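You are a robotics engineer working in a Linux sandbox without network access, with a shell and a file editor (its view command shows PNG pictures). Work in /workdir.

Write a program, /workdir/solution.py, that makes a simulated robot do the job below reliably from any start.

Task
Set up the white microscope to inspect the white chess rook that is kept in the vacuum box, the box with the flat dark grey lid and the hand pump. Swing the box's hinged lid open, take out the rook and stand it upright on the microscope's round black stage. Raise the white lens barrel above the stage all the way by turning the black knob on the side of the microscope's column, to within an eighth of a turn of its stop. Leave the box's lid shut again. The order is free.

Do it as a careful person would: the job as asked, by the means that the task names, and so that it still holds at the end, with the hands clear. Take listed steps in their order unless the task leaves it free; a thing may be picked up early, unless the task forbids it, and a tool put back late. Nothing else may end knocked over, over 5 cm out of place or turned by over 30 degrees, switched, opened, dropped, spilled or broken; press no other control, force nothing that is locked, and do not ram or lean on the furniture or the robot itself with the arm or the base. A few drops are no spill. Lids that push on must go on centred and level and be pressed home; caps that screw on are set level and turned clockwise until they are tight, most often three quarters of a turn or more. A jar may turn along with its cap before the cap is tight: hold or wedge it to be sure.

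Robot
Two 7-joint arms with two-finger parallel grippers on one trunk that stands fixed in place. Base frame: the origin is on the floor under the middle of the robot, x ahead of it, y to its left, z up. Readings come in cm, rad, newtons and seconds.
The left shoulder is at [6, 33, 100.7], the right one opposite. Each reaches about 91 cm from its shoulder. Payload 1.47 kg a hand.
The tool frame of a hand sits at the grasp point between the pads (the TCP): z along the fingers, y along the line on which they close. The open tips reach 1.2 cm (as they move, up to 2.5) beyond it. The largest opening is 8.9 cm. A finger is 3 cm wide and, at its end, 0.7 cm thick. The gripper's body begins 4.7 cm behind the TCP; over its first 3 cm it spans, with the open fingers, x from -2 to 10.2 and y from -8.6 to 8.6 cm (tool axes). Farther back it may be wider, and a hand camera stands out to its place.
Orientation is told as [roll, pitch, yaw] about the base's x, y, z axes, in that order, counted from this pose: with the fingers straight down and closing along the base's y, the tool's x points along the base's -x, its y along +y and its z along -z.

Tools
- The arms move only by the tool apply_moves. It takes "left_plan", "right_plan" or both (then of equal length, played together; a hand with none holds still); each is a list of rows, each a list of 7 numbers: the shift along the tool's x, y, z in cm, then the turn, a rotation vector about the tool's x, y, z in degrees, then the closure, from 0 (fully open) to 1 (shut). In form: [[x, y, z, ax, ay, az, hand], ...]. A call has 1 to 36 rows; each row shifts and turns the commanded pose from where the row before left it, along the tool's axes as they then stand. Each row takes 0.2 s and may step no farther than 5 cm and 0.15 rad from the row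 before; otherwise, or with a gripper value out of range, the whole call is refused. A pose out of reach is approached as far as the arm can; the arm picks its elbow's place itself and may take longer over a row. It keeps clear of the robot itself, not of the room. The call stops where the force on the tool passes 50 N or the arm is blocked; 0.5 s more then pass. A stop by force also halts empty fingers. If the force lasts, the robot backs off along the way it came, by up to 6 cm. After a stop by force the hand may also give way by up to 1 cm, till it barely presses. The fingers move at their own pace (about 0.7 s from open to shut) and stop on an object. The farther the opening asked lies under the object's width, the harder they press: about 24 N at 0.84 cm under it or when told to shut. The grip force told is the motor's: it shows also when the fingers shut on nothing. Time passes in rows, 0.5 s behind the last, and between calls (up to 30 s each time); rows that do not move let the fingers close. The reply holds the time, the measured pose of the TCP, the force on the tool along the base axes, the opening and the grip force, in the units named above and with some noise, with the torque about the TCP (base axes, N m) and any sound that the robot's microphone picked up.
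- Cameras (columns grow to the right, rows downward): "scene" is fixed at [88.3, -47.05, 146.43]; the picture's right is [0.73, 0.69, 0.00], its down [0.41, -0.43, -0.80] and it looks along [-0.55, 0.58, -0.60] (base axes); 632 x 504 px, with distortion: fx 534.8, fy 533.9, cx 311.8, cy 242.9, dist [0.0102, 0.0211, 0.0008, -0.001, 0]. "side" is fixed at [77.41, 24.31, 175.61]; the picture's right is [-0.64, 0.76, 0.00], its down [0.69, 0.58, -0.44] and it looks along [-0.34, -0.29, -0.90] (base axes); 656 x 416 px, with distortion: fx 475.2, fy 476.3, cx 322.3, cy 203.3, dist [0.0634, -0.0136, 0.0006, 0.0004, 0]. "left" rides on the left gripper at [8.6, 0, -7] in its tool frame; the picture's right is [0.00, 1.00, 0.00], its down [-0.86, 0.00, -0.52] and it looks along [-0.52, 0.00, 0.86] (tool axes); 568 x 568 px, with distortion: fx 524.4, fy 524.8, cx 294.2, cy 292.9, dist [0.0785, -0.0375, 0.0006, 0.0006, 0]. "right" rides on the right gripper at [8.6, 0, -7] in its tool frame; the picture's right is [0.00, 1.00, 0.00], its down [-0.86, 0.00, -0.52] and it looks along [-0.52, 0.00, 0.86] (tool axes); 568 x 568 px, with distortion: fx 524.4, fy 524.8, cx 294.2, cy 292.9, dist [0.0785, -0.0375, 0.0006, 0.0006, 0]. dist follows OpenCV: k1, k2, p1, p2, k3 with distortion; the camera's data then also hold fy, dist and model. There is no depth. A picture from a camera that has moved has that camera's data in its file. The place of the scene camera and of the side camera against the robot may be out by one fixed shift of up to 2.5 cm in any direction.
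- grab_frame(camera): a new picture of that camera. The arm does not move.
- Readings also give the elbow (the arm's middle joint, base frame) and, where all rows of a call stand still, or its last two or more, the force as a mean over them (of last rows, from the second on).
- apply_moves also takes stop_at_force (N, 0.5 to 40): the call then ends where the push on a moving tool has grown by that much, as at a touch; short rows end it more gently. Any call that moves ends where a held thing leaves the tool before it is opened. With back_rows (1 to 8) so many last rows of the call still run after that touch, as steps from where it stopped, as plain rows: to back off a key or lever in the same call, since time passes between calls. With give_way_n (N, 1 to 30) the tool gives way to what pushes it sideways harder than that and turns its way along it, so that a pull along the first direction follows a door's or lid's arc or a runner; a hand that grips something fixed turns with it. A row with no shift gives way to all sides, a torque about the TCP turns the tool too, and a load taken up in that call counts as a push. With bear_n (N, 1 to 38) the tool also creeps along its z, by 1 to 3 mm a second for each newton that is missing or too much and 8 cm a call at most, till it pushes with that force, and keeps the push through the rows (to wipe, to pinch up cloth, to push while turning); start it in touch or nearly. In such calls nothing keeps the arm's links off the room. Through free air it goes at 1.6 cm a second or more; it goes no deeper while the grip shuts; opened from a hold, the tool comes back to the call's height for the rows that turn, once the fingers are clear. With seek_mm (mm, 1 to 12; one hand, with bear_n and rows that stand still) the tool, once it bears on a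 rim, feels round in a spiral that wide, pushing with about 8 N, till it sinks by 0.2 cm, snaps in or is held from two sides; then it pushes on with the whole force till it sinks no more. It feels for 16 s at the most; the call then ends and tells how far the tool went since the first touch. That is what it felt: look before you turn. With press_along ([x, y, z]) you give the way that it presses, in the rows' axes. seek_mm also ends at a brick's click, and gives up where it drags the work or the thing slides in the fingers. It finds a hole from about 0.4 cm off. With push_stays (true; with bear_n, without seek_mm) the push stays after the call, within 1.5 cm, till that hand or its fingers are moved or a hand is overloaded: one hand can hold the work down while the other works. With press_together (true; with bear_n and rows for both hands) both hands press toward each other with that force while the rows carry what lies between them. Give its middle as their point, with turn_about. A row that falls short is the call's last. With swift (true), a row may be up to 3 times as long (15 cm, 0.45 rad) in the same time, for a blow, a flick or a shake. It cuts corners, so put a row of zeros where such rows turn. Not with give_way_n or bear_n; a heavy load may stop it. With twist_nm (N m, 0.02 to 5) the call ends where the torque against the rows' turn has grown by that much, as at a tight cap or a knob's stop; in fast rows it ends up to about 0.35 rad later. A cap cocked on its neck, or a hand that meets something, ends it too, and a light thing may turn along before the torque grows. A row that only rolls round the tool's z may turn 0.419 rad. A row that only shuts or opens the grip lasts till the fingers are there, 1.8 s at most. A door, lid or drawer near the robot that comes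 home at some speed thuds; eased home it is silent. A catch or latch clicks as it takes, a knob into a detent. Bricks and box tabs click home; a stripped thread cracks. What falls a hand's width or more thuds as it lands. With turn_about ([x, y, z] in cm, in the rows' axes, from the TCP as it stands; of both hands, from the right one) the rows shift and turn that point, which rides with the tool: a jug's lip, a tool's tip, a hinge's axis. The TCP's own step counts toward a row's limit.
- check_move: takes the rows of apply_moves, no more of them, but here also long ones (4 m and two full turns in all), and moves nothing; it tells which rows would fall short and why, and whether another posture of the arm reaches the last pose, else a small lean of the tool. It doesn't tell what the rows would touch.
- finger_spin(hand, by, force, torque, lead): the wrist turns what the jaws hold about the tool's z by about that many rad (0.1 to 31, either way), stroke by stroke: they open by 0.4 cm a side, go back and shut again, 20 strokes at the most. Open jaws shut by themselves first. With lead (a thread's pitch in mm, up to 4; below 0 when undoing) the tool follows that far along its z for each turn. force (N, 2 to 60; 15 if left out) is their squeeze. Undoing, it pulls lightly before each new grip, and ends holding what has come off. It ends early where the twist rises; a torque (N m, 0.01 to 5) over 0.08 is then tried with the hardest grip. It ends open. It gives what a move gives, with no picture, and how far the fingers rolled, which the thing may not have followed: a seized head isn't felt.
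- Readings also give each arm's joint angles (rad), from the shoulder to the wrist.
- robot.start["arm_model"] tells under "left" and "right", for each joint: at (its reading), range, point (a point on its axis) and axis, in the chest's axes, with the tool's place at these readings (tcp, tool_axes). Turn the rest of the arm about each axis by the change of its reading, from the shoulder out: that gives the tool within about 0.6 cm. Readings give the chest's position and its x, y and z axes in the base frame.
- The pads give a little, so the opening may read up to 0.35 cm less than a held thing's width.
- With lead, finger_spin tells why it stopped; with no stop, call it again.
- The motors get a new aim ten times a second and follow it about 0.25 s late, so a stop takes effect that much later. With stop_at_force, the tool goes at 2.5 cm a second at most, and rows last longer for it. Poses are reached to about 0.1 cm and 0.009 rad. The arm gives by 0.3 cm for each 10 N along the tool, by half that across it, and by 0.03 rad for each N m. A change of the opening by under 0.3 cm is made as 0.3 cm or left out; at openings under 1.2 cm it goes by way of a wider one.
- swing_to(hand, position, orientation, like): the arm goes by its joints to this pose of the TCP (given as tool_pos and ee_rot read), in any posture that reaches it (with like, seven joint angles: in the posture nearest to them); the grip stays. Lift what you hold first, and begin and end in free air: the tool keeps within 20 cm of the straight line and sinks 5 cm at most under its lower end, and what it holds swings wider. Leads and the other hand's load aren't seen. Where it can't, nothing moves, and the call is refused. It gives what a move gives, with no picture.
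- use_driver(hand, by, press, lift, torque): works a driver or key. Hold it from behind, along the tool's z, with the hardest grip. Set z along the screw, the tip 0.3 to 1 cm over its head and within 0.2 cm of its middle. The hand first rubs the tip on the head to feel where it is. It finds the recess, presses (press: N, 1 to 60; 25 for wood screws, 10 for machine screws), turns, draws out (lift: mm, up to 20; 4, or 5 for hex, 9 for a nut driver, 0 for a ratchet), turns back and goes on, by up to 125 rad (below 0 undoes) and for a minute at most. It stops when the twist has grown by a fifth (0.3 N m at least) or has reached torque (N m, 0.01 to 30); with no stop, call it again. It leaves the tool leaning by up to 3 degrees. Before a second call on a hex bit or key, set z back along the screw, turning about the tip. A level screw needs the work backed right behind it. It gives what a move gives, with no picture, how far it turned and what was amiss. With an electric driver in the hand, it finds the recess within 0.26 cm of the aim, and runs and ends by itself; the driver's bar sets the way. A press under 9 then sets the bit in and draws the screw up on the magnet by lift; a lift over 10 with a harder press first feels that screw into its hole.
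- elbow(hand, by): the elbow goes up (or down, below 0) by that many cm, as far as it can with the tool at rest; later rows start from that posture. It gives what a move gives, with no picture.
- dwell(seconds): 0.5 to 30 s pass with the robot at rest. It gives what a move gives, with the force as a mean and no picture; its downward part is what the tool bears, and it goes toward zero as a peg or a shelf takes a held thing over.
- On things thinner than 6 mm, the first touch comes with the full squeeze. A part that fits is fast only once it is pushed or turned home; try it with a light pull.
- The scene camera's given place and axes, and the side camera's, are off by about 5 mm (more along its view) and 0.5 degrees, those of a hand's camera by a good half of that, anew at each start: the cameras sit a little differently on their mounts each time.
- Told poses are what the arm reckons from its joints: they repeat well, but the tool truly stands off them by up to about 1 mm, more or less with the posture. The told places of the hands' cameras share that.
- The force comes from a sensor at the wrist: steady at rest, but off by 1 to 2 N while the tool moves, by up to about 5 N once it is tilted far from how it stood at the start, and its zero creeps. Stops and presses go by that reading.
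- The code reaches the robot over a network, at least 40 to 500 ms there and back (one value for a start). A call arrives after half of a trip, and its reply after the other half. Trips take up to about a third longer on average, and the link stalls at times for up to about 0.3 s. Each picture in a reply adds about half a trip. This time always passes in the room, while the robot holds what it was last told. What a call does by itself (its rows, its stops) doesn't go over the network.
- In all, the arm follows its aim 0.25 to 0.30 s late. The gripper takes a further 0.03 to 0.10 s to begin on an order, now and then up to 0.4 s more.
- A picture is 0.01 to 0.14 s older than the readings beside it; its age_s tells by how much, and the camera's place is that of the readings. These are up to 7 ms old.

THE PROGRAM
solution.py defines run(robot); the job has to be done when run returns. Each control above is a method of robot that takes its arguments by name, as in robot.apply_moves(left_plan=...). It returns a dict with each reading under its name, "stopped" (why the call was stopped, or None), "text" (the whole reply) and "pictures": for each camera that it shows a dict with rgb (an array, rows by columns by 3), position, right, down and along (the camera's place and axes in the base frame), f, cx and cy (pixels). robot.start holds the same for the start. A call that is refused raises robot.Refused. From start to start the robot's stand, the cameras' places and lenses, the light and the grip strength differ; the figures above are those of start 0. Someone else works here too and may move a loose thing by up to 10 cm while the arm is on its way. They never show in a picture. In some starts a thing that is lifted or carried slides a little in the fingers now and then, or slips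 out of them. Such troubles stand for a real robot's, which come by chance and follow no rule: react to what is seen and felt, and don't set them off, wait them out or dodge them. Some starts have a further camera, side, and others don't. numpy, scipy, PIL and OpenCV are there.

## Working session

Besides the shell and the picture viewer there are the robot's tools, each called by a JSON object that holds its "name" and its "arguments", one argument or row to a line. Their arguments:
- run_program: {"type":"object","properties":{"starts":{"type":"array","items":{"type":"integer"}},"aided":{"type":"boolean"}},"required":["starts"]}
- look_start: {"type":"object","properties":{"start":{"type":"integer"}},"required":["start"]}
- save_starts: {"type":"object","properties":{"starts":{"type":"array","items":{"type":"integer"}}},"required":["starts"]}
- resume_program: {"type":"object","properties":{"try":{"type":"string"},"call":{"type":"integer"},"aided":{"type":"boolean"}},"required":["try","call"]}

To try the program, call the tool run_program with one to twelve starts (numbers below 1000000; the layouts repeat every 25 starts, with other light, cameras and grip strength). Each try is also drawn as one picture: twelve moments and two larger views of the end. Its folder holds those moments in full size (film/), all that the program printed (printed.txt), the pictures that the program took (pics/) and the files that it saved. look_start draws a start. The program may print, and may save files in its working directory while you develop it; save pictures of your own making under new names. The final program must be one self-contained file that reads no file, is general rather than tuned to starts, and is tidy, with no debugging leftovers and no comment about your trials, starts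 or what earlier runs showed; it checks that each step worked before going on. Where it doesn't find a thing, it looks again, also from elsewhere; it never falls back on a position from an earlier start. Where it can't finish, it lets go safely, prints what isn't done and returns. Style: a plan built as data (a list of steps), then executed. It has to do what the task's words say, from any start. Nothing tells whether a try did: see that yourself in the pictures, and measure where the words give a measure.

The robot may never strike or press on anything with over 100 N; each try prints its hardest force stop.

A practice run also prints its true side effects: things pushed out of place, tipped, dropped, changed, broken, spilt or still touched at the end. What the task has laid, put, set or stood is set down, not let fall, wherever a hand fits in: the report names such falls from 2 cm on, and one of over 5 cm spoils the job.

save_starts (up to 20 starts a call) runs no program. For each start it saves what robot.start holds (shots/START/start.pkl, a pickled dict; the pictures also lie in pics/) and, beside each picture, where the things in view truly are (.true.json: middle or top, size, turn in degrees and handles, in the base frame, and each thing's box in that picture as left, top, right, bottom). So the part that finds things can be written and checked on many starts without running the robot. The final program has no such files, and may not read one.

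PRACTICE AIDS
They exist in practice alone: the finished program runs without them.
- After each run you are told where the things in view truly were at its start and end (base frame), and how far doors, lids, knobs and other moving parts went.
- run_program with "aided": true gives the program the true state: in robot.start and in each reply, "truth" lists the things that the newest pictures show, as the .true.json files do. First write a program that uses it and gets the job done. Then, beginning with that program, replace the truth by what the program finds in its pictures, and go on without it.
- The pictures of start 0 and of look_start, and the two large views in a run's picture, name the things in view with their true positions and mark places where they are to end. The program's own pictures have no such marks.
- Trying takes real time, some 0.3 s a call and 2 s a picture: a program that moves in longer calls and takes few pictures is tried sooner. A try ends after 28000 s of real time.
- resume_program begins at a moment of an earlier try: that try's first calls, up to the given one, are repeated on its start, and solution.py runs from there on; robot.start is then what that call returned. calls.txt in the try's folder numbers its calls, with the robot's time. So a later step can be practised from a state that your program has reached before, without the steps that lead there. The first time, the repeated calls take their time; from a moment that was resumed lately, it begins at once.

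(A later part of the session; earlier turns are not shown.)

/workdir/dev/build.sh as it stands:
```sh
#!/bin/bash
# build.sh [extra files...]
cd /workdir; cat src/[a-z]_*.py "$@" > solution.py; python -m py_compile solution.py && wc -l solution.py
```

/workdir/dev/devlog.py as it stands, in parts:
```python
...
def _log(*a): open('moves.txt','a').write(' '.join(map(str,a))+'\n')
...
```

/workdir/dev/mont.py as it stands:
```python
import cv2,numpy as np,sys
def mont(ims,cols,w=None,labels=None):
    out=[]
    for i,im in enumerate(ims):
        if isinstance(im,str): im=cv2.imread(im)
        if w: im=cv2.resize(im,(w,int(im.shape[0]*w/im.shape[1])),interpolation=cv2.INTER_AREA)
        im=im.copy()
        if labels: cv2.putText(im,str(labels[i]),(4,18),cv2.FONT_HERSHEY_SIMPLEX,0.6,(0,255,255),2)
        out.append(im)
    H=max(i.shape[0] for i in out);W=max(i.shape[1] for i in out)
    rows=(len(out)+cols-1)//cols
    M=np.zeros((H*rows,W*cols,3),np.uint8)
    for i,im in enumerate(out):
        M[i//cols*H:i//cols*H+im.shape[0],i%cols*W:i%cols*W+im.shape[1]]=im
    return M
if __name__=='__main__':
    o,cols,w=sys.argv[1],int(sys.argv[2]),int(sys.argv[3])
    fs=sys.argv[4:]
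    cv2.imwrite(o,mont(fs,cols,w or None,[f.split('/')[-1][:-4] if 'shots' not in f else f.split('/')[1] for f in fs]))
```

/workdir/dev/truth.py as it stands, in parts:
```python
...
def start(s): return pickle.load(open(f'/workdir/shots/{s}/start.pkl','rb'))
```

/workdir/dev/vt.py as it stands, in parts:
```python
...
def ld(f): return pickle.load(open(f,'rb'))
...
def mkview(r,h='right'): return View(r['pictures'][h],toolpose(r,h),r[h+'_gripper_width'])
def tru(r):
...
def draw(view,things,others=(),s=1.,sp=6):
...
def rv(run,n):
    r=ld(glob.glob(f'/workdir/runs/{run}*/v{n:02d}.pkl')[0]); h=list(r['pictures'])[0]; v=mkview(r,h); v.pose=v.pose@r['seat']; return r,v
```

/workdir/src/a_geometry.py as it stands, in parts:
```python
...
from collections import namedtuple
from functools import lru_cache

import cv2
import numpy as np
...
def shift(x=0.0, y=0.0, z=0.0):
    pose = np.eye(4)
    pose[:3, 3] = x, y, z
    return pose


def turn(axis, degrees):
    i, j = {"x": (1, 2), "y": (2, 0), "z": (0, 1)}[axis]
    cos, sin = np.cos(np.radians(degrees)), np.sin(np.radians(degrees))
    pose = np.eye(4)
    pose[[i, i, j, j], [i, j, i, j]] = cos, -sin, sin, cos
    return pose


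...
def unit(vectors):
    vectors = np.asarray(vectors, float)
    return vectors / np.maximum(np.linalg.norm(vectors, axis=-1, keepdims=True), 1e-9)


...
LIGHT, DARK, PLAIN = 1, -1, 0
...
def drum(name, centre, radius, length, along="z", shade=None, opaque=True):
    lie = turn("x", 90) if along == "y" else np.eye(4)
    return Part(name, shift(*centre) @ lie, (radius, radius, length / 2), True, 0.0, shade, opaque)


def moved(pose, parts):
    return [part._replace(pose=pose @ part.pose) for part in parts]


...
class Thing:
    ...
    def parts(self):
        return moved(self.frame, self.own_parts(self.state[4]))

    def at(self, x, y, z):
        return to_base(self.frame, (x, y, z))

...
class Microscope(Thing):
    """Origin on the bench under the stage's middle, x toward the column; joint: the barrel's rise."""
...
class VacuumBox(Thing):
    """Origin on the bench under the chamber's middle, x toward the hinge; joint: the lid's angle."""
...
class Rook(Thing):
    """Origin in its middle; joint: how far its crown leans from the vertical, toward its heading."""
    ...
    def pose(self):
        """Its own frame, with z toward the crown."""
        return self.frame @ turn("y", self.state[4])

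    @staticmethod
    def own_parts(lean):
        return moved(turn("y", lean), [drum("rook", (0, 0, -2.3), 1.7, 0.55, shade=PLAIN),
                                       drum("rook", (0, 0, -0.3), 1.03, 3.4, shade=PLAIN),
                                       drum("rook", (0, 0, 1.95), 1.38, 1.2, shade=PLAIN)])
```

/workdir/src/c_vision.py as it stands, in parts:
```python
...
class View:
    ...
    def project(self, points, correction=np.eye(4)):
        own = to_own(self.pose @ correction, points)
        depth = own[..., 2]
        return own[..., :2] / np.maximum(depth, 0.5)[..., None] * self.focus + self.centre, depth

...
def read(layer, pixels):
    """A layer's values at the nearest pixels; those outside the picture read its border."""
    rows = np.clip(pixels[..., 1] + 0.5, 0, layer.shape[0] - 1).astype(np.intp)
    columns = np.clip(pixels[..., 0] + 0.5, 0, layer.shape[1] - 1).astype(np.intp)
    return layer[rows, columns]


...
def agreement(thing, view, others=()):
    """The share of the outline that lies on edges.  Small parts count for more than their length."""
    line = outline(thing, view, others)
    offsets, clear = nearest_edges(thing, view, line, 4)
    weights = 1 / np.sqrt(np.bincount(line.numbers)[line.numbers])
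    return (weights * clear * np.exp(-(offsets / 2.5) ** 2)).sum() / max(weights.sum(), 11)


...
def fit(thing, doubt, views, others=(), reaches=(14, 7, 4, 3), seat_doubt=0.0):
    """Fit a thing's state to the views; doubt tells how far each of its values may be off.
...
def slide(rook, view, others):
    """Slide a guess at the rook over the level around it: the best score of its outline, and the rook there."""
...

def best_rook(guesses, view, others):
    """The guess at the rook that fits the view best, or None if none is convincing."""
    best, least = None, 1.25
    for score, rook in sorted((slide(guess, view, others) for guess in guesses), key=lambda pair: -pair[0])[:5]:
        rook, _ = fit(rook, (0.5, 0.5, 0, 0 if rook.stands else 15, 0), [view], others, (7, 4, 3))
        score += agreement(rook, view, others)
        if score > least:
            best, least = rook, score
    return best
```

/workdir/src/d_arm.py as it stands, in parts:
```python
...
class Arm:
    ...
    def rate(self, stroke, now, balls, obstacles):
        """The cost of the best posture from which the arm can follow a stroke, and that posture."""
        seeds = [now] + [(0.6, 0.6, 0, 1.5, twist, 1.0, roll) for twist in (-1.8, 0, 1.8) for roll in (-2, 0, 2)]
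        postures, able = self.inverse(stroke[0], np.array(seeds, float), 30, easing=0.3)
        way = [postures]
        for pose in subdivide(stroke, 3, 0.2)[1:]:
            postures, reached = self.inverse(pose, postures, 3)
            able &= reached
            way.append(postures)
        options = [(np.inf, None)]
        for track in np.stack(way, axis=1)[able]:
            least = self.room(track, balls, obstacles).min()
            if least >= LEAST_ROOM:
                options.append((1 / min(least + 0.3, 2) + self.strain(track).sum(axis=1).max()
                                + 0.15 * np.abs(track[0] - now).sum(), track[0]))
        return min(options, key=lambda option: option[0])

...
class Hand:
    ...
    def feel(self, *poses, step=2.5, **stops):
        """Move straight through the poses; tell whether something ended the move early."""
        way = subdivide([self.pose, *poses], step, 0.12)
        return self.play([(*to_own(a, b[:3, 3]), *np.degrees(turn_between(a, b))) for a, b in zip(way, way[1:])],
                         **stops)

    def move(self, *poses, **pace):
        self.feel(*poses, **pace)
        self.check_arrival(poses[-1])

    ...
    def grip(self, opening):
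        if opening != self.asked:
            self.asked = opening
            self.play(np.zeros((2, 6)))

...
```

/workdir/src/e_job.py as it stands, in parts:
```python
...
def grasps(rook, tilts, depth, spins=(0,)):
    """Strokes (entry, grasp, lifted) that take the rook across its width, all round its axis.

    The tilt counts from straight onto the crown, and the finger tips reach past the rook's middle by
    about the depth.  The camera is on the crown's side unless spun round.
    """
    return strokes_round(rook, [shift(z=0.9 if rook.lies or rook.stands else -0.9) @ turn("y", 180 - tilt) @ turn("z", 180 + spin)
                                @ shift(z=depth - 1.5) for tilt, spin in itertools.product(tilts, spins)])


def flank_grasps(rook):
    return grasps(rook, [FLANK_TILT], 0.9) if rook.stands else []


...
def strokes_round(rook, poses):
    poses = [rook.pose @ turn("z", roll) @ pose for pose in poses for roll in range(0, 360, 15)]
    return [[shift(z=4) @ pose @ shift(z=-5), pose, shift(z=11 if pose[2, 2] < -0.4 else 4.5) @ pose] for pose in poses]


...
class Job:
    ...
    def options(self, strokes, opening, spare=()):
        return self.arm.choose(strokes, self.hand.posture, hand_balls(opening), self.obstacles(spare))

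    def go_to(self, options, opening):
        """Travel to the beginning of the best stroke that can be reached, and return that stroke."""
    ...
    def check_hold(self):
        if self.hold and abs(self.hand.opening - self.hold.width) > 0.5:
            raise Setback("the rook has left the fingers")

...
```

View /workdir/runs/017_start16/film.png

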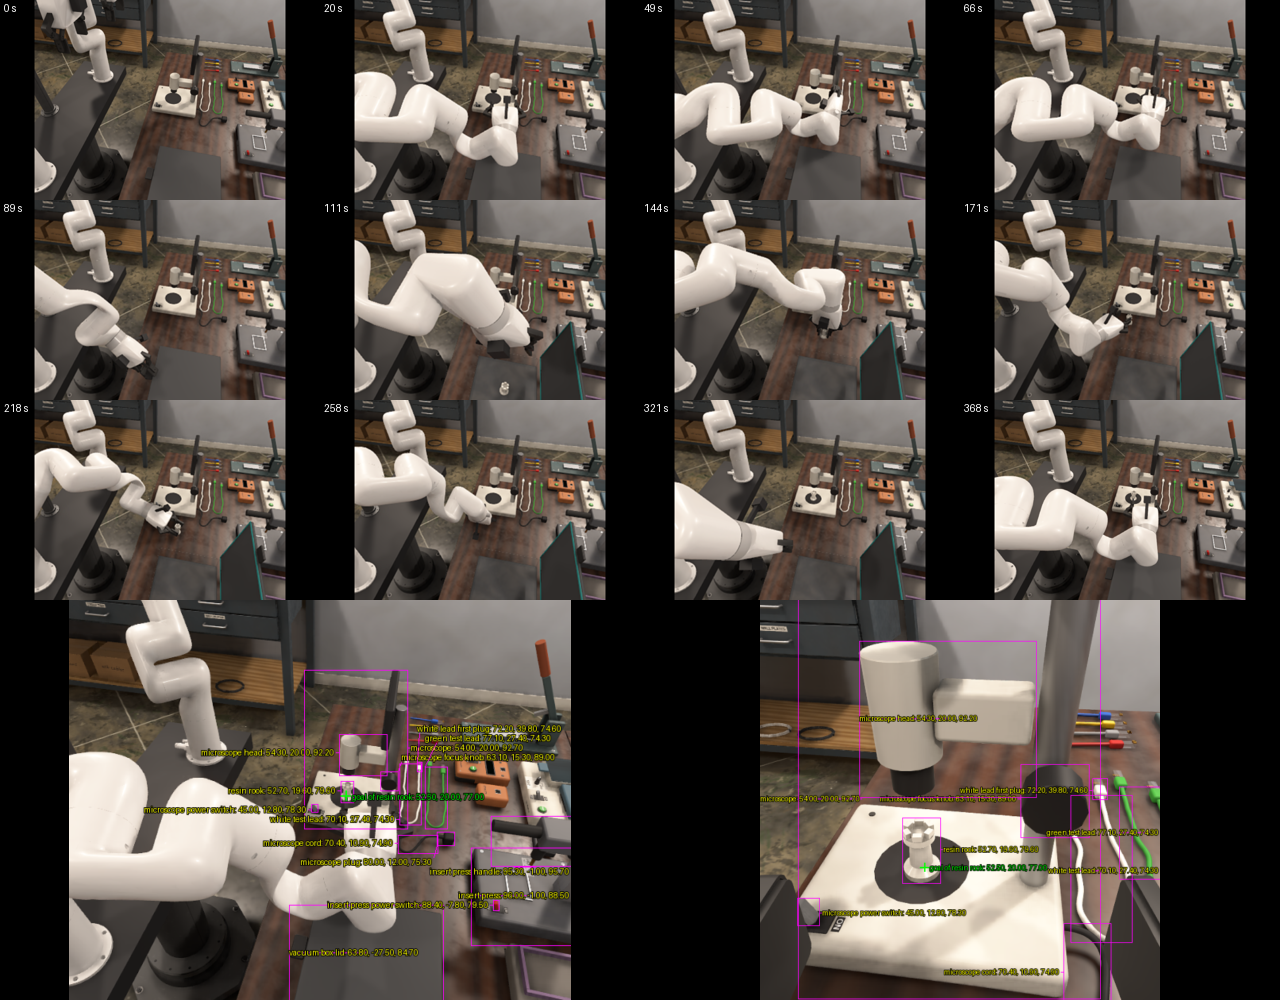

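```bash
cd /workdir; cat > /tmp/a.py <<'E'
exec(open('dev/vt.py').read())
ims=[]
for run,n in [('017_start16',k) for k in (12,13,14,15,19,20,21,22,23,24,28)]+[('015_start16',k) for k in (14,)]:
    r,v=rv(run,n); T=tru(r)
    if 'rook' not in T: continue
    p,d=v.project(T['rook'].position); h=int(v.focus[0]*4/d)
    im=(255*np.clip(v.image[...,::-1],0,1)).astype(np.uint8)
    c=cv2.getRectSubPix(im,(2*h,2*h),tuple(map(float,p))); ims.append(cv2.resize(c,(300,300),interpolation=cv2.INTER_CUBIC))
while len(ims)%4: ims.append(ims[0]*0)
cv2.imwrite('view/a.png',np.vstack([np.hstack(ims[i:i+4]) for i in range(0,len(ims),4)]))
r,v=rv('017_start16',19); print([t for t in r['truth'] if t['name']=='resin rook'])
E
python /tmp/a.py
```

```text
[{'name': 'resin rook', 'centre': [49.5, 5.8, 75.6], 'size': [3.1, 3.1, 5.2], 'yaw': -3.0, 'tilt': 90, 'foot_top_z': [73.8, 77.3]}]
```

View /workdir/view/a.png

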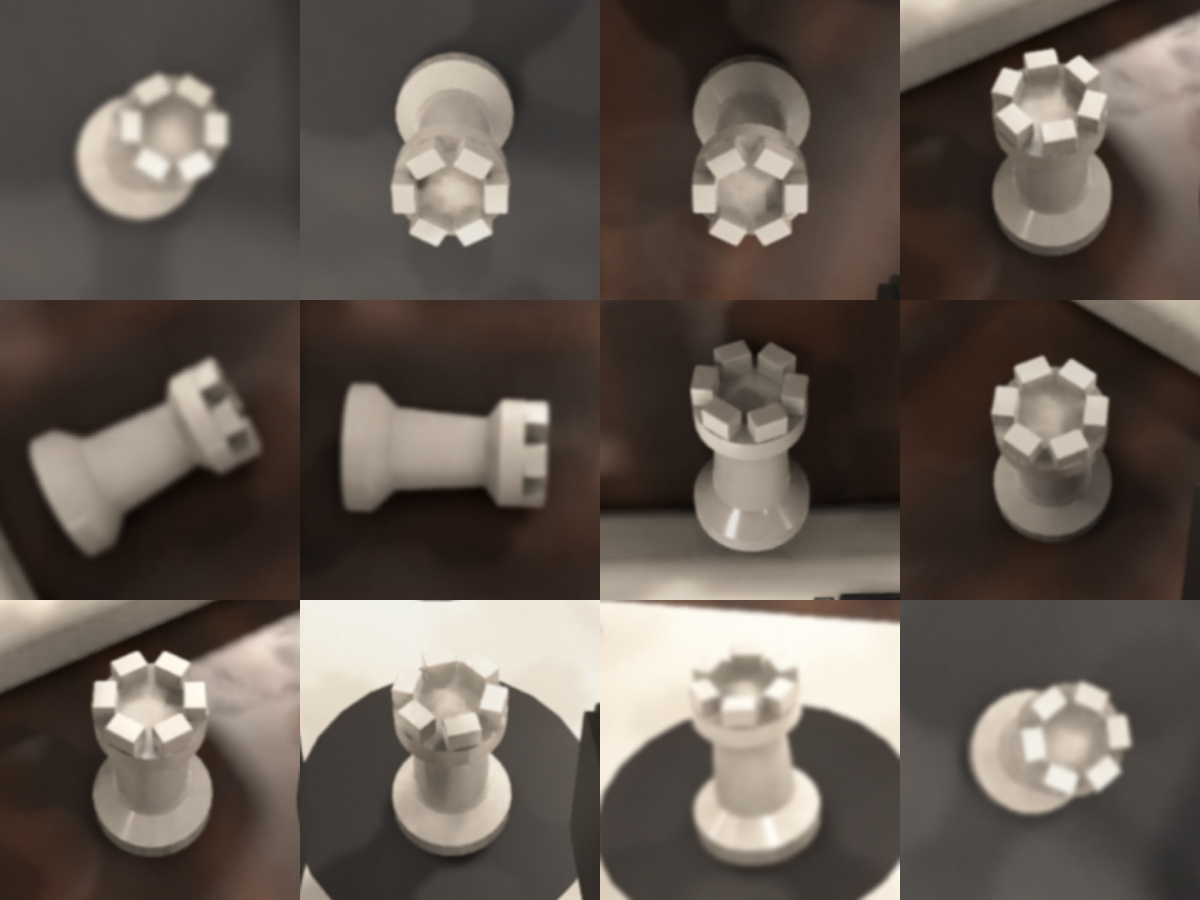

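```bash
cd /workdir; cat > /tmp/a.py <<'E'
exec(open('dev/vt.py').read())
def prof_fine(lean):
    return moved(turn("y", lean), [drum("rook", (0, 0, z), r, l, shade=PLAIN) for z,r,l in PROF])
import re
items=[]
for d in sorted(glob.glob('runs/01[2357]*')):
    for l in open(d+'/moves.txt'):
        m=re.match(r'\s+v(\d+) rook \[(.*)\] score',l)
        if m:
            s=np.array(m[2].split(),float); r,v=rv(d[5:]+'/',int(m[1])) if False else (None,None)
            items.append((d,int(m[1]),s))
print(len(items))
out=[]
for d,n,s in items:
    r=ld(f'{d}/v{n:02d}.pkl'); v=mkview(r); v.pose=v.pose@r['seat']
    oth=Microscope(r['known']['microscope']).parts()+VacuumBox(r['known']['box']).parts()
    res=[]
    for st_ in (s, s+((0,0,0,180,0) if s[4]==90 else (0,0,0,0,180))):
        sc,k=slide(Rook(st_),v,oth); k,_=fit(k,(.5,.5,0,15*(s[4]==90),0),[v],oth,(7,4,3)); res.append((sc,agreement(k,v,oth)))
    el=np.degrees(np.arcsin(unit(v.pose[:3,3]-s[:3])[2]))
    out.append((sum(res[0])-sum(res[1]),d[5:],n,s[4],round(el),np.round(res,2).tolist()))
out.sort()
for o in out[:25]: print('%.2f'%o[0],*o[1:])
print(np.percentile([o[0] for o in out],[10,50,90]))
print([o for o in out if o[3]==90])
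E
python /tmp/a.py
```

```text
144
0.04 015_start16 21 90.0 22 [[0.71, 0.56], [0.57, 0.66]]
0.28 015_start17 20 0.0 41 [[0.73, 0.67], [0.61, 0.51]]
0.30 017_start16 19 90.0 75 [[0.98, 0.88], [0.88, 0.68]]
0.30 012_start18 22 0.0 41 [[0.73, 0.67], [0.6, 0.5]]
0.31 015_start12 16 0.0 85 [[0.82, 0.77], [0.88, 0.39]]
0.34 012_start1 20 0.0 42 [[0.71, 0.73], [0.61, 0.49]]
0.36 013_start5 20 0.0 42 [[0.72, 0.7], [0.6, 0.47]]
0.36 017_start20 12 0.0 75 [[0.99, 0.85], [0.89, 0.59]]
0.37 017_start16 12 0.0 75 [[0.99, 0.84], [0.87, 0.59]]
0.38 015_start15 20 0.0 41 [[0.72, 0.74], [0.6, 0.49]]
0.38 015_start14 20 0.0 42 [[0.71, 0.74], [0.6, 0.47]]
0.38 013_start9 22 0.0 42 [[0.73, 0.73], [0.58, 0.49]]
0.39 017_start20 20 0.0 42 [[0.73, 0.73], [0.6, 0.48]]
0.40 015_start10 22 0.0 41 [[0.75, 0.74], [0.61, 0.48]]
0.40 017_start19 12 0.0 75 [[0.99, 0.83], [0.87, 0.55]]
0.40 013_start6 20 0.0 42 [[0.73, 0.74], [0.58, 0.49]]
0.41 013_start4 20 0.0 42 [[0.73, 0.75], [0.6, 0.48]]
0.41 015_start13 20 0.0 41 [[0.74, 0.75], [0.6, 0.48]]
0.41 017_start19 20 0.0 42 [[0.73, 0.74], [0.6, 0.47]]
0.41 015_start12 22 0.0 42 [[0.73, 0.75], [0.57, 0.5]]
0.42 012_start3 20 0.0 42 [[0.74, 0.74], [0.58, 0.48]]
0.42 017_start16 20 90.0 75 [[0.94, 0.82], [0.76, 0.58]]
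0.43 013_start7 20 0.0 42 [[0.73, 0.77], [0.59, 0.48]]
0.43 012_start2 22 0.0 42 [[0.73, 0.77], [0.61, 0.47]]
0.43 015_start16 14 0.0 75 [[0.99, 0.81], [0.85, 0.52]]
[0.4  0.61 0.74]
[(np.float64(0.03864741864641008), '015_start16', 21, np.float64(90.0), 22, [[0.71, 0.56], [0.57, 0.66]]), (np.float64(0.3010028188712801), '017_start16', 19, np.float64(90.0), 75, [[0.98, 0.88], [0.88, 0.68]]), (np.float64(0.42146400089522484), '017_start16', 20, np.float64(90.0), 75, [[0.94, 0.82], [0.76, 0.58]]), (np.float64(0.6785298958179944), '017_start16', 21, np.float64(90.0), 38, [[0.94, 0.95], [0.69, 0.52]])]
```

```bash
cd /workdir; python - <<'E'
import re
p='src/c_vision.py'; s=open(p).read()
i=s.index('def best_rook')
s=s[:i]+'''def best_rook(guesses, view, others):
    """The guess at the rook that fits the view best, either way round; None if none is convincing."""

    def fitted(score, guess):
        rook, _ = fit(guess, (0.5, 0.5, 0, 15 * guess.lies, 0), [view], others, (7, 4, 3))
        return score + agreement(rook, view, others), rook

    likely = sorted((slide(guess, view, others) for guess in guesses), key=SCORE, reverse=True)[:5]
    best = max(itertools.starmap(fitted, likely), key=SCORE)
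    score, rook = max(best, fitted(*slide(best[1].end_over_end(), view, others)), key=SCORE)
    return rook if score > 1.25 else None
'''
s=s.replace("key=SCORE","key=itemgetter(0)")
open(p,'w').write(s)
p='src/a_geometry.py'; s=open(p).read()
s=s.replace("from functools import lru_cache\n","from functools import lru_cache\nfrom operator import itemgetter\n")
s=s.replace('''        return self.frame @ turn("y", self.state[4])

''','''        return self.frame @ turn("y", self.state[4])

    def end_over_end(self):
        return Rook([*self.position, self.state[3] + 180, 180 - self.state[4]])

''')
open(p,'w').write(s)
p='src/d_arm.py'; s=open(p).read()
s=s.replace("key=lambda option: option[0]","key=itemgetter(0)")
open(p,'w').write(s)
p='src/e_job.py'; s=open(p).read()
old=s[s.index("    return strokes_round(rook, [shift(z=0.9 if"):s.index("def flank_grasps")]
s=s.replace(old,'''    upper_half = shift(z=0.9 if rook.stands or rook.lies else -0.9)
    return strokes_round(rook, [upper_half @ turn("y", 180 - tilt) @ turn("z", 180 + spin) @ shift(z=depth - 1.5)
                                for tilt, spin in itertools.product(tilts, spins)])


''')
open(p,'w').write(s)
E
grep -n "Rook\b" src/e_job.py | head -40; cat src/b_hand.py | head -5; sed -n 1,25p src/c_vision.py >/dev/null
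```

```text
80:    ways = [(strokes, 2 * Rook.RADIUS, opening) for strokes in tiers for opening in (5.5, 4.3)]
83:        ways += [(strokes_round(rook, ends), Rook.HEIGHT, opening) for opening in (7.2, 6.2)]
94:    poses = [Rook([*place, heading, lean]).pose @ np.linalg.inv(rook_in_tool) for heading in range(0, 360, 6)]
138:            parts += moved(self.rook.pose, [drum("rook", (0, 0, 0), Rook.RADIUS, Rook.HEIGHT)])
315:        attitudes = [(Rook.HEIGHT / 2, 0, 0)] + [(Rook.RADIUS, heading, 90) for heading in range(0, 360, 24)]
316:        return best_rook([Rook([*place[:2], self.support(place) + height, heading, lean])
393:        aside = (0, 0, 1) if width == Rook.HEIGHT else np.cross((0, 1, 0), axis)
403:        self.take_rook([(flank_grasps(self.rook), 2 * Rook.RADIUS, 5.5)], by_flank=True)
432:        for leans, height in ([0], Rook.HEIGHT / 2), ([90, -90], Rook.RADIUS):
441:        place = self.microscope.at(0, 0, Microscope.STAGE_HEIGHT + Rook.HEIGHT / 2)
457:                self.hold, self.rook_last_at = None, np.array([x, y, self.support((x, y)) + Rook.RADIUS])
485:                    < Microscope.STAGE_RADIUS - Rook.RADIUS - 0.7)


# ---------------------------------------------------------------- the hand's shape

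FULL_OPENING = 8.9
```

```bash
cd /workdir; cat > dev/scen.py <<'E'


# ======== development scenarios: the program itself lets the rook go at a chosen place ========
import glob, json
def _which(robot):
    f=robot.start['pictures']['right']['f']
    for p in glob.glob('/workdir/shots/*/start.pkl'):
        if abs(pickle.load(open(p,'rb'))['pictures']['right']['f']-f)<1e-6: return p.split('/')[-2]
_run0=run
def run(robot):
    global PLAN
    sc=json.load(open('/workdir/dev/scen.json')).get(_which(robot)); print('scenario',sc); used=[]
    def drop(job):
        frame=(job.box if sc['frame']=='box' else job.microscope); hand=job.hand
        strokes=[[Rook([*frame.at(*sc['at']),h+sc.get('heading',0),sc['lean']]).pose@turn('z',r)@np.linalg.inv(job.hold.rook_in_tool)] for h in (0,) for r in range(0,360,15)]
        strokes=[[shift(z=sc.get('up',6))@s[0]@shift(z=-sc.get('back',0)),s[0]] for s in strokes]
        a,b=job.go_to(job.options(strokes,4.4),4.4); hand.move(b)
        hand.grip(4.4); hand.feel(a); hand.grip(0); hand.check_hold=None
        job.check_hold()
    def hook(step):
        def action(job):
            if sc and step.goal==sc['step'] and not used:
                used.append(1); _J[0]=job; _log('>> SCENARIO'); return drop(job)
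            step.action(job)
        return step._replace(action=action)
    PLAN=[hook(s) for s in PLAN]
    if sc: PLAN=[s for s in PLAN if s.goal!='raise the barrel' or sc.get('barrel',1)]
    _run0(robot)
E
cat > dev/scen.json <<'E'
{"21":{"step":"set the rook on the bench","frame":"box","at":[-3,3,8],"lean":45,"heading":90},
 "22":{"step":"set the rook on the bench","frame":"box","at":[-7,-6,9],"lean":35,"heading":20},
 "23":{"step":"stand the rook on the stage","frame":"mic","at":[-1,-3,7.5],"lean":30,"heading":-90,"up":1,"back":4},
 "24":{"step":"set the rook on the bench","frame":"mic","at":[0,-22,15],"lean":15,"heading":90}
}
E
dev/build.sh dev/devlog.py dev/scen.py
```

```text
1350 solution.py
```

{"name": "run_program", "arguments": {
  "starts": [21,22,23,24],
  "aided": true
}}

```text
start 21: the program ran to its end; ended at 219 s after 118 calls; force stops 0; side effects: none; picture: runs/018_start21/film.png
truly, at the start (base frame, cm): vacuum box lid middle [58.8, -27.5, 84.7], turned to -0.0 degrees (shut 0.0, open 100.0); microscope stage top [47.5, 20.0, 77.0], turned -90.0 degrees; microscope focus knob middle [58.0, 15.3, 89.0], turned to 300.0 degrees (shut 0.0, open 300.0); microscope head middle [49.2, 20.0, 88.6], slid to 3.6 (shut 0.0, open 3.7)
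truly, at the end (base frame, cm): vacuum box lid middle [58.8, -27.5, 84.7], turned to -0.0 degrees (shut 0.0, open 100.0); resin rook middle [47.4, 19.9, 79.6], turned -25.0 degrees; microscope stage top [47.5, 20.0, 77.0], turned -90.0 degrees; microscope focus knob middle [58.0, 15.3, 89.0], turned to 1.2 degrees (shut 0.0, open 300.0); microscope head middle [49.2, 20.0, 92.2], slid to 0.01 (shut 0.0, open 3.7); microscope middle [49.0, 20.0, 92.7], turned -90.0 degrees; microscope cord middle [65.4, 10.8, 74.9]; microscope power switch middle [39.9, 12.8, 78.3], turned to -24.0 degrees (shut -24.0, open 24.0); microscope plug middle [75.0, 12.0, 75.3], turned -90.0 degrees; insert press power switch middle [83.4, -7.8, 79.5], turned to -24.0 degrees (shut -24.0, open 24.0); white test lead middle [65.1, 27.4, 74.3]; insert press handle middle [90.3, -1.0, 95.7], slid to -0.0 (shut 0.0, open 6.2); green test lead middle [72.1, 27.4, 74.3]; vacuum box middle [59.0, -31.0, 80.5], turned -90.0 degrees; insert press middle [91.0, -1.0, 88.5], turned -90.0 degrees; white lead first plug middle [67.2, 39.8, 74.6], turned 0.0 degrees
truly, parts that move: vacuum box lid turns from 0 (shut) to 100 (open) degrees: -0 at the start, -0 to 99 on the way, -0 at the end; microscope focus knob turns from 0 (shut) to 300 (open) degrees: 300 at the start, 1.1 to 300 on the way, 1.2 at the end; microscope head slides from 0 (shut) to 37 (open) mm: 36 at the start, 0.1 to 36 on the way, 0.1 at the end; microscope power switch turns from -24 (shut) to 24 (open) degrees: -24 at the start, -24 to -24 on the way, -24 at the end; insert press power switch turns from -24 (shut) to 24 (open) degrees: -24 at the start, -24 to -24 on the way, -24 at the end; insert press handle slides from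 0 (shut) to 62 (open) mm: -0 at the start, -0 to -0 on the way, -0 at the end; white lead first plug latch tab turns from 0 (shut) to 7 (open) degrees: -0 at the start, -0 to -0 on the way, -0 at the end; white lead second plug latch tab turns from 0 (shut) to 7 (open) degrees: -0 at the start, -0 to -0 on the way, -0 at the end
scenario None
Done: the barrel is up, the rook stands on the stage and the lid is shut.

start 22: the program ran to its end; ended at 283 s after 129 calls; force stops 0; side effects: none; picture: runs/018_start22/film.png
truly, at the start (base frame, cm): vacuum box lid middle [63.8, -27.5, 84.7], turned to -0.0 degrees (shut 0.0, open 100.0); resin rook middle [64.0, -27.5, 78.2], turned -90.0 degrees; microscope stage top [52.5, 20.0, 77.0], turned -90.0 degrees; microscope focus knob middle [63.0, 15.3, 89.0], turned to 300.0 degrees (shut 0.0, open 300.0); microscope head middle [54.2, 20.0, 88.6], slid to 3.6 (shut 0.0, open 3.7); microscope power switch middle [44.9, 12.8, 78.3], turned to -24.0 degrees (shut -24.0, open 24.0); microscope middle [54.0, 20.0, 92.7], turned -90.0 degrees
truly, at the end (base frame, cm): vacuum box lid middle [63.8, -27.5, 84.7], turned to -0.0 degrees (shut 0.0, open 100.0); resin rook middle [52.6, 20.0, 79.6], turned -48.0 degrees; microscope stage top [52.5, 20.0, 77.0], turned -90.0 degrees; microscope focus knob middle [63.0, 15.3, 89.0], turned to 2.4 degrees (shut 0.0, open 300.0); microscope head middle [54.2, 20.0, 92.2], slid to 0.03 (shut 0.0, open 3.7); microscope middle [54.0, 20.0, 92.7], turned -90.0 degrees; microscope power switch middle [44.9, 12.8, 78.3], turned to -24.0 degrees (shut -24.0, open 24.0); microscope cord middle [70.4, 10.8, 74.9]; microscope plug middle [80.0,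 12.0, 75.3], turned -90.0 degrees; insert press power switch middle [88.4, -7.8, 79.5], turned to -24.0 degrees (shut -24.0, open 24.0); white test lead middle [70.1, 27.4, 74.3]; insert press handle middle [95.3, -1.0, 95.7], slid to -0.0 (shut 0.0, open 6.2); green test lead middle [77.1, 27.4, 74.3]; vacuum box middle [64.0, -31.0, 80.5], turned -90.0 degrees; insert press middle [96.0, -1.0, 88.5], turned -90.0 degrees; white lead first plug middle [72.2, 39.8, 74.6], turned 0.0 degrees
truly, parts that move: vacuum box lid turns from 0 (shut) to 100 (open) degrees: -0 at the start, -0 to 99 on the way, -0 at the end; microscope focus knob turns from 0 (shut) to 300 (open) degrees: 300 at the start, 2.4 to 300 on the way, 2.4 at the end; microscope head slides from 0 (shut) to 37 (open) mm: 36 at the start, 0.3 to 36 on the way, 0.3 at the end; microscope power switch turns from -24 (shut) to 24 (open) degrees: -24 at the start, -24 to -24 on the way, -24 at the end; insert press power switch turns from -24 (shut) to 24 (open) degrees: -24 at the start, -24 to -24 on the way, -24 at the end; insert press handle slides from 0 (shut) to 62 (open) mm: -0 at the start, -0 to -0 on the way, -0 at the end; white lead first plug latch tab turns from 0 (shut) to 7 (open) degrees: -0 at the start, -0 to -0 on the way, -0 at the end; white lead second plug latch tab turns from 0 (shut) to 7 (open) degrees: -0 at the start, -0 to -0 on the way, -0 at the end
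scenario None
Could not take the rook by its flank: the rook is not where it was.
Done: the barrel is up, the rook stands on the stage and the lid is shut.

start 23: the program ran to its end; ended at 242 s after 116 calls; force stops 0; side effects: none; picture: runs/018_start23/film.png
truly, at the start (base frame, cm): vacuum box lid middle [63.8, -27.5, 84.7], turned to -0.0 degrees (shut 0.0, open 100.0); resin rook middle [64.0, -27.5, 78.2], turned -90.0 degrees; microscope stage top [52.5, 20.0, 77.0], turned -90.0 degrees; microscope focus knob middle [63.0, 15.3, 89.0], turned to 300.0 degrees (shut 0.0, open 300.0); microscope head middle [54.2, 20.0, 88.6], slid to 3.6 (shut 0.0, open 3.7); microscope power switch middle [44.9, 12.8, 78.3], turned to -24.0 degrees (shut -24.0, open 24.0); microscope middle [54.0, 20.0, 92.7], turned -90.0 degrees
truly, at the end (base frame, cm): vacuum box lid middle [63.8, -27.5, 84.7], turned to -0.0 degrees (shut 0.0, open 100.0); resin rook middle [52.7, 20.3, 79.6], turned -24.0 degrees; microscope stage top [52.5, 20.0, 77.0], turned -90.0 degrees; microscope focus knob middle [63.0, 15.3, 89.0], turned to 2.4 degrees (shut 0.0, open 300.0); microscope head middle [54.2, 20.0, 92.2], slid to 0.03 (shut 0.0, open 3.7); microscope middle [54.0, 20.0, 92.7], turned -90.0 degrees; microscope power switch middle [45.0, 12.8, 78.3], turned to -24.0 degrees (shut -24.0, open 24.0); microscope cord middle [70.4, 10.9, 74.9]; microscope plug middle [80.0, 12.0, 75.3], turned -90.0 degrees; insert press power switch middle [88.4, -7.8, 79.5], turned to -24.0 degrees (shut -24.0, open 24.0); white test lead middle [70.1, 27.4, 74.3]; insert press handle middle [95.3, -1.0, 95.7], slid to -0.0 (shut 0.0, open 6.2); green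 test lead middle [77.1, 27.4, 74.3]; vacuum box middle [64.0, -31.0, 80.5], turned -90.0 degrees; insert press middle [96.0, -1.0, 88.5], turned -90.0 degrees; white lead first plug middle [72.2, 39.8, 74.6], turned 0.0 degrees
truly, parts that move: vacuum box lid turns from 0 (shut) to 100 (open) degrees: -0 at the start, -0 to 99.3 on the way, -0 at the end; microscope focus knob turns from 0 (shut) to 300 (open) degrees: 300 at the start, 2.3 to 300 on the way, 2.4 at the end; microscope head slides from 0 (shut) to 37 (open) mm: 36 at the start, 0.3 to 36 on the way, 0.3 at the end; microscope power switch turns from -24 (shut) to 24 (open) degrees: -24 at the start, -24 to -24 on the way, -24 at the end; insert press power switch turns from -24 (shut) to 24 (open) degrees: -24 at the start, -24 to -24 on the way, -24 at the end; insert press handle slides from 0 (shut) to 62 (open) mm: -0 at the start, -0 to -0 on the way, -0 at the end; white lead first plug latch tab turns from 0 (shut) to 7 (open) degrees: -0 at the start, -0 to -0 on the way, -0 at the end; white lead second plug latch tab turns from 0 (shut) to 7 (open) degrees: -0 at the start, -0 to -0 on the way, -0 at the end
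scenario None
Done: the barrel is up, the rook stands on the stage and the lid is shut.

start 24: the program ran to its end; ended at 228 s after 118 calls; force stops 0; side effects: none; picture: runs/018_start24/film.png
truly, at the start (base frame, cm): vacuum box lid middle [58.8, -27.5, 84.7], turned to -0.0 degrees (shut 0.0, open 100.0); resin rook middle [59.0, -27.5, 78.2], turned -90.0 degrees; microscope stage top [47.5, 20.0, 77.0], turned -90.0 degrees; microscope focus knob middle [58.0, 15.3, 89.0], turned to 300.0 degrees (shut 0.0, open 300.0); microscope head middle [49.2, 20.0, 88.6], slid to 3.6 (shut 0.0, open 3.7)
truly, at the end (base frame, cm): vacuum box lid middle [58.8, -27.5, 84.7], turned to -0.0 degrees (shut 0.0, open 100.0); resin rook middle [47.4, 20.1, 79.6], turned -33.0 degrees; microscope stage top [47.5, 20.0, 77.0], turned -90.0 degrees; microscope focus knob middle [58.0, 15.3, 89.0], turned to 3.3 degrees (shut 0.0, open 300.0); microscope head middle [49.2, 20.0, 92.2], slid to 0.04 (shut 0.0, open 3.7); microscope middle [49.0, 20.0, 92.7], turned -90.0 degrees; microscope power switch middle [39.9, 12.8, 78.3], turned to -24.0 degrees (shut -24.0, open 24.0); microscope cord middle [65.4, 10.8, 74.9]; microscope plug middle [75.0, 12.0, 75.3], turned -90.0 degrees; insert press power switch middle [83.4, -7.8, 79.5], turned to -24.0 degrees (shut -24.0, open 24.0); white test lead middle [65.1, 27.4, 74.3]; insert press handle middle [90.3, -1.0, 95.7], slid to -0.0 (shut 0.0, open 6.2); green test lead middle [72.1, 27.4, 74.3]; vacuum box middle [59.0, -31.0, 80.5], turned -90.0 degrees; insert press middle [91.0, -1.0, 88.5], turned -90.0 degrees; white lead first plug middle [67.2, 39.8, 74.6], turned 0.0 degrees
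truly, parts that move: vacuum box lid turns from 0 (shut) to 100 (open) degrees: -0 at the start, -0 to 98.9 on the way, -0 at the end; microscope focus knob turns from 0 (shut) to 300 (open) degrees: 300 at the start, 3.3 to 300 on the way, 3.3 at the end; microscope head slides from 0 (shut) to 37 (open) mm: 36 at the start, 0.4 to 36 on the way, 0.4 at the end; microscope power switch turns from -24 (shut) to 24 (open) degrees: -24 at the start, -24 to -24 on the way, -24 at the end; insert press power switch turns from -24 (shut) to 24 (open) degrees: -24 at the start, -24 to -24 on the way, -24 at the end; insert press handle slides from 0 (shut) to 62 (open) mm: -0 at the start, -0 to -0 on the way, -0 at the end; white lead first plug latch tab turns from 0 (shut) to 7 (open) degrees: -0 at the start, -0 to -0 on the way, -0 at the end; white lead second plug latch tab turns from 0 (shut) to 7 (open) degrees: -0 at the start, -0 to -0 on the way, -0 at the end
scenario None
Done: the barrel is up, the rook stands on the stage and the lid is shut.
```

```bash
cd /workdir; python - <<'E'
import pickle
for i in (21,22):
    a=pickle.load(open(f'shots/{i}/start.pkl','rb')); b=pickle.load(open(f'runs/018_start{i}/v02.pkl','rb'))
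    print(a['pictures']['right']['f'],b['pictures']['right']['f'],a['pictures']['right']['cx'],b['pictures']['right']['cx'],a['right_tool_pos'],b['right_tool_pos'])
E
ls shots | head -50 | tr '\n' ' '; ls -ld shots shots/21 shots/21/start.pkl dev dev/scen.json; python dev/summ.py 018
```

```text
524.4 524.4 294.2 294.2 [27.59, -16.35, 132.19] [27.59, -16.35, 132.19]
524.4 524.4 294.2 294.2 [31.39, -23.41, 129.05] [31.39, -23.41, 129.05]
0 1 10 11 12 13 14 15 16 17 18 19 2 20 21 22 23 24 25 26 27 28 29 3 30 31 32 33 34 35 36 37 38 39 4 5 6 7 8 9 drwxr-xr-x  2 agent agent    4096 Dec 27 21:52 dev
-rw-r--r--  1 agent agent     406 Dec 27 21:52 dev/scen.json
drwxr-xr-x 42 agent agent    4096 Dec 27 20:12 shots
drwxr-xr-x  3 agent agent    4096 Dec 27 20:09 shots/21
-rw-r--r--  1 agent agent 3715479 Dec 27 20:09 shots/21/start.pkl
018_start21 mic 0.87 [0.1, 0.3, 0.0, 0.7, 0.1] box 0.64 [0.5, 0.9, 0.0, 1.0, 3.0] inhand [0.3, 0.1, 0.4, 2.0] cpu 33
    rook .99/.83(e0.5) .92/.86(e0.3) .80/.73(e0.3) .91/.93(e0.3) .80/.79(e0.4) .72/.73(e0.3)
018_start22 mic 0.84 [0.1, 0.1, 0.0, 0.1, 0.0] box 0.79 [0.3, 0.3, 0.0, 0.6, 1.4] inhand [0.1, 0.1, 0.2, 0.0] cpu 40
    rook .00/.84 .94/.88 .92/.84 v15:None .86/.78 .99/.82 .94/.92 .75/.75 .73/.75
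018_start23 mic 0.94 [0.0, 0.0, 0.0, 0.0, 0.0] box 0.78 [0.2, 0.2, 0.0, 0.4, 1.6] inhand [0.2, 0.1, 0.2, 1.0] cpu 31
    rook .00/.86 .95/.88 .94/.83 .91/.91 .76/.79 .71/.67(e0.5)
018_start24 mic 0.95 [0.1, 0.1, 0.0, 0.4, 0.0] box 0.7 [0.2, 0.4, 0.0, 0.3, 1.6] inhand [0.2, 0.1, 0.1, 1.0] cpu 30
    rook .00/.84 .94/.88 .87/.86 .93/.93 .76/.75 .73/.76
```

```bash
cd /workdir; python - <<'E'
p='dev/scen.py'; s=open(p).read()
s=s.replace("f=robot.start['pictures']['right']['f']","f=np.array(robot.start['right_tool_pos'])").replace("abs(pickle.load(open(p,'rb'))['pictures']['right']['f']-f)<1e-6","np.abs(pickle.load(open(p,'rb'))['right_tool_pos']-f).max()<.06")
open(p,'w').write(s)
E
grep -E "agree|>>" runs/018_start21/moves.txt
cat > /tmp/a.py <<'E'
exec(open('dev/vt.py').read())
ims=[]
for n in (3,4,5,9,10,11,17,18,19):
    r,v=rv('018_start21',n); T=tru(r); k=Microscope(r['known']['microscope']) if n<6 else VacuumBox(r['known']['box'])
    t=T.get('mic' if n<6 else 'box',k)
    ims.append(draw(v,[t],s=.75))
cv2.imwrite('view/a.png',np.vstack([np.hstack(ims[i:i+3]) for i in range(0,len(ims),3)]))
E
python /tmp/a.py
```

```text
>> find the microscope and the box
>> check the hand camera
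   v03 mic agree 0.95 err [ 0.55  0.42  0.17  0.21 -0.12]
   v04 mic agree 0.87 err [ 0.41  0.18 -0.32  0.32 -0.01]
   v05 mic agree 0.91 err [ 0.23  0.26 -0.34  0.1   0.02]
>> raise the barrel
   v06 mic agree 0.94 err [-0.06  0.34  0.01  0.69  0.08]
   v07 mic agree 0.95 err [-0.04  0.3   0.01  0.53  0.04]
   v08 mic agree 0.96 err [-0.02  0.3   0.01  0.56  0.04]
>> open the lid
   v09 box agree 0.82 err [ 0.04  0.24  0.01 -0.36 -2.12]
   v10 box agree 0.64 err [ 0.06  0.88  0.01 -1.   -0.36]
   v11 box agree 0.79 err [-0.    0.37  0.01  0.01  2.2 ]
>> find the rook
>> take the rook from above
>> set the rook on the bench
>> take the rook by its flank
>> stand the rook on the stage
>> shut the lid
   v17 box agree 0.80 err [-0.13  0.33  0.01  0.51  3.05]
   v18 box agree 0.83 err [ 0.01  0.52  0.01  0.35 -0.24]
   v19 box agree 0.93 err [ 0.54  0.16  0.01  0.26 -1.5 ]
>> look the result over
   v20 mic agree 0.95 err [-0.04  0.23  0.01  0.34  0.01]
```

View /workdir/view/a.png

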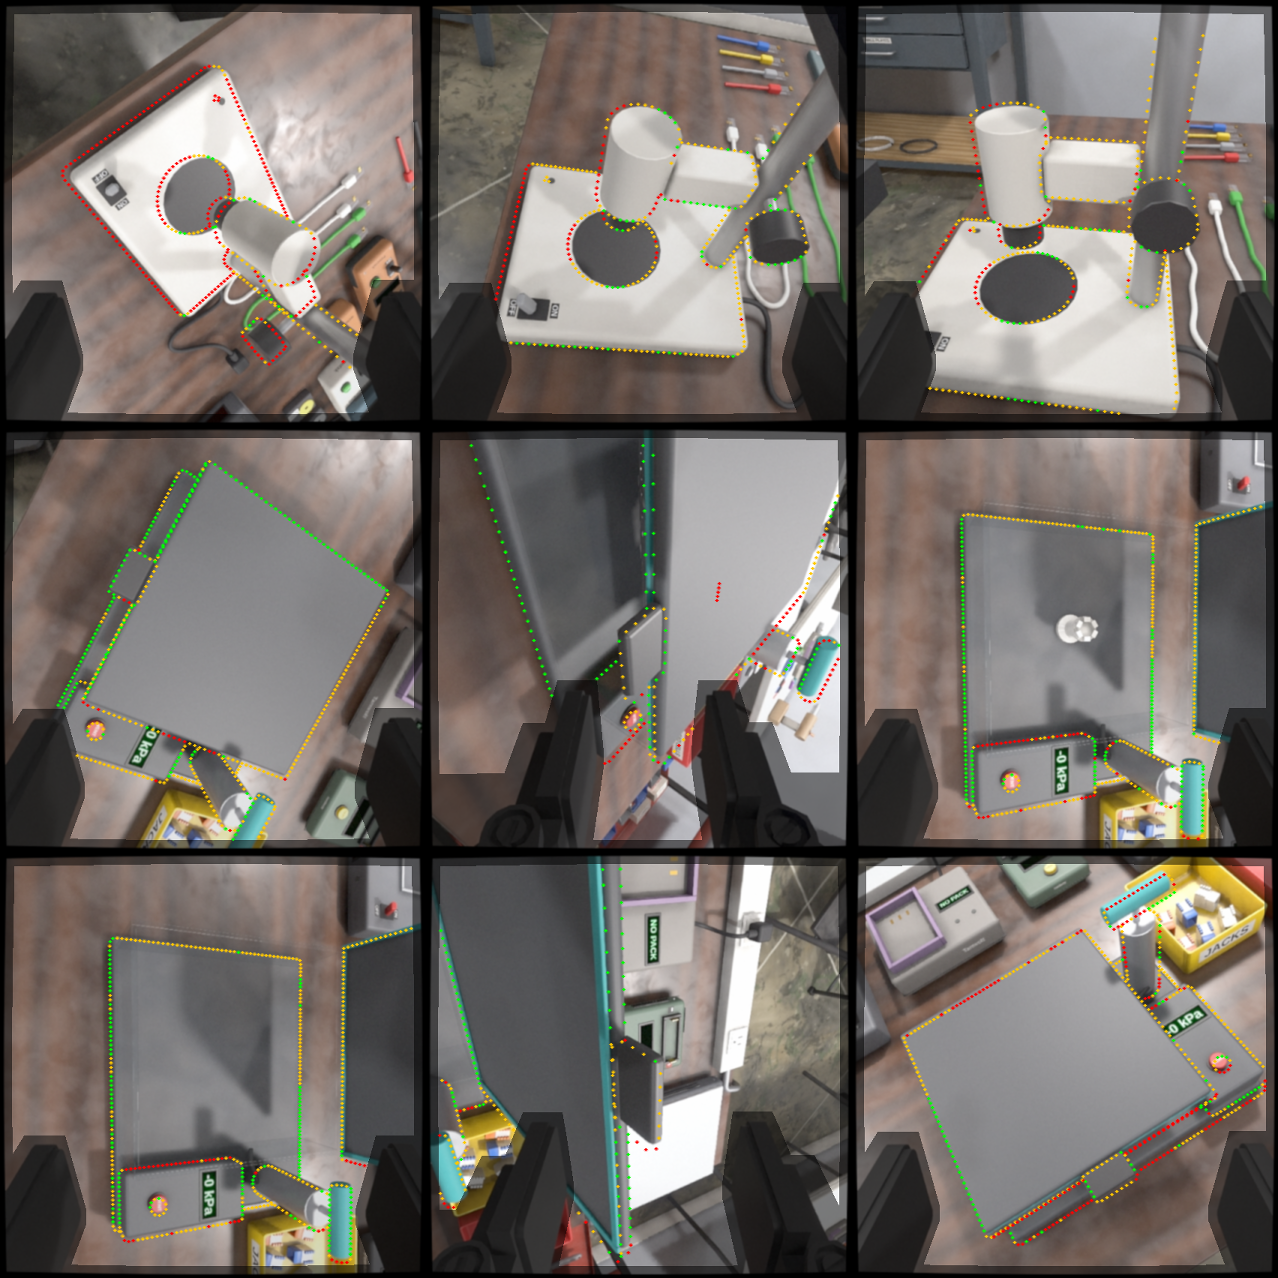

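```bash
cd /workdir; dev/build.sh dev/devlog.py dev/scen.py; cat > /tmp/a.py <<'E'
exec(open('dev/vt.py').read())
import re
rng=np.random.default_rng(0); res={}
for d in sorted(glob.glob('runs/01[3578]*')):
    L=open(d+'/moves.txt').read()
    for key,kind,k in (('open the lid','box',1),('shut the lid','box',1),('raise the barrel','mic',1)):
        m=re.findall(r'v(\d+) %s agree ([\d.]+)'%kind,L[L.index('>> '+key):])
        n=int(m[k][0]); r=ld(f'{d}/v{n:02d}.pkl'); v=mkview(r); v.pose=v.pose@r['seat']
        mic,box=Microscope(r['known']['microscope']),VacuumBox(r['known']['box']); t,o=(box,mic) if kind=='box' else (mic,box)
        f=[]
        for _ in range(3):
            a=rng.uniform(0,6.3); s=rng.uniform(3,8); g=type(t)(t.state+(s*np.cos(a),s*np.sin(a),0,0,0))
            g,_=fit(g,(.5,.5,0,1,1),[v],o.parts()); f.append(agreement(g,v,o.parts()))
        res.setdefault(key,[]).append((float(m[k][1]),*f))
for k,a in res.items():
    a=np.array(a); print(k,'true',np.sort(a[:,0])[:6],'false',np.sort(a[:,1:].ravel())[::-1][:10],np.median(a[:,1:]))
E
python /tmp/a.py
```

```text
1350 solution.py
open the lid true [0.64 0.7  0.74 0.75 0.76 0.78] false [0.54 0.48 0.43 0.43 0.42 0.41 0.41 0.39 0.39 0.39] 0.3060322740884267
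shut the lid true [0.73 0.75 0.78 0.78 0.78 0.79] false [0.55 0.55 0.54 0.53 0.5  0.49 0.48 0.48 0.46 0.43] 0.2798692784583656
raise the barrel true [0.9  0.91 0.91 0.92 0.92 0.92] false [0.32 0.31 0.29 0.29 0.29 0.29 0.29 0.28 0.27 0.27] 0.18975036978860316
```

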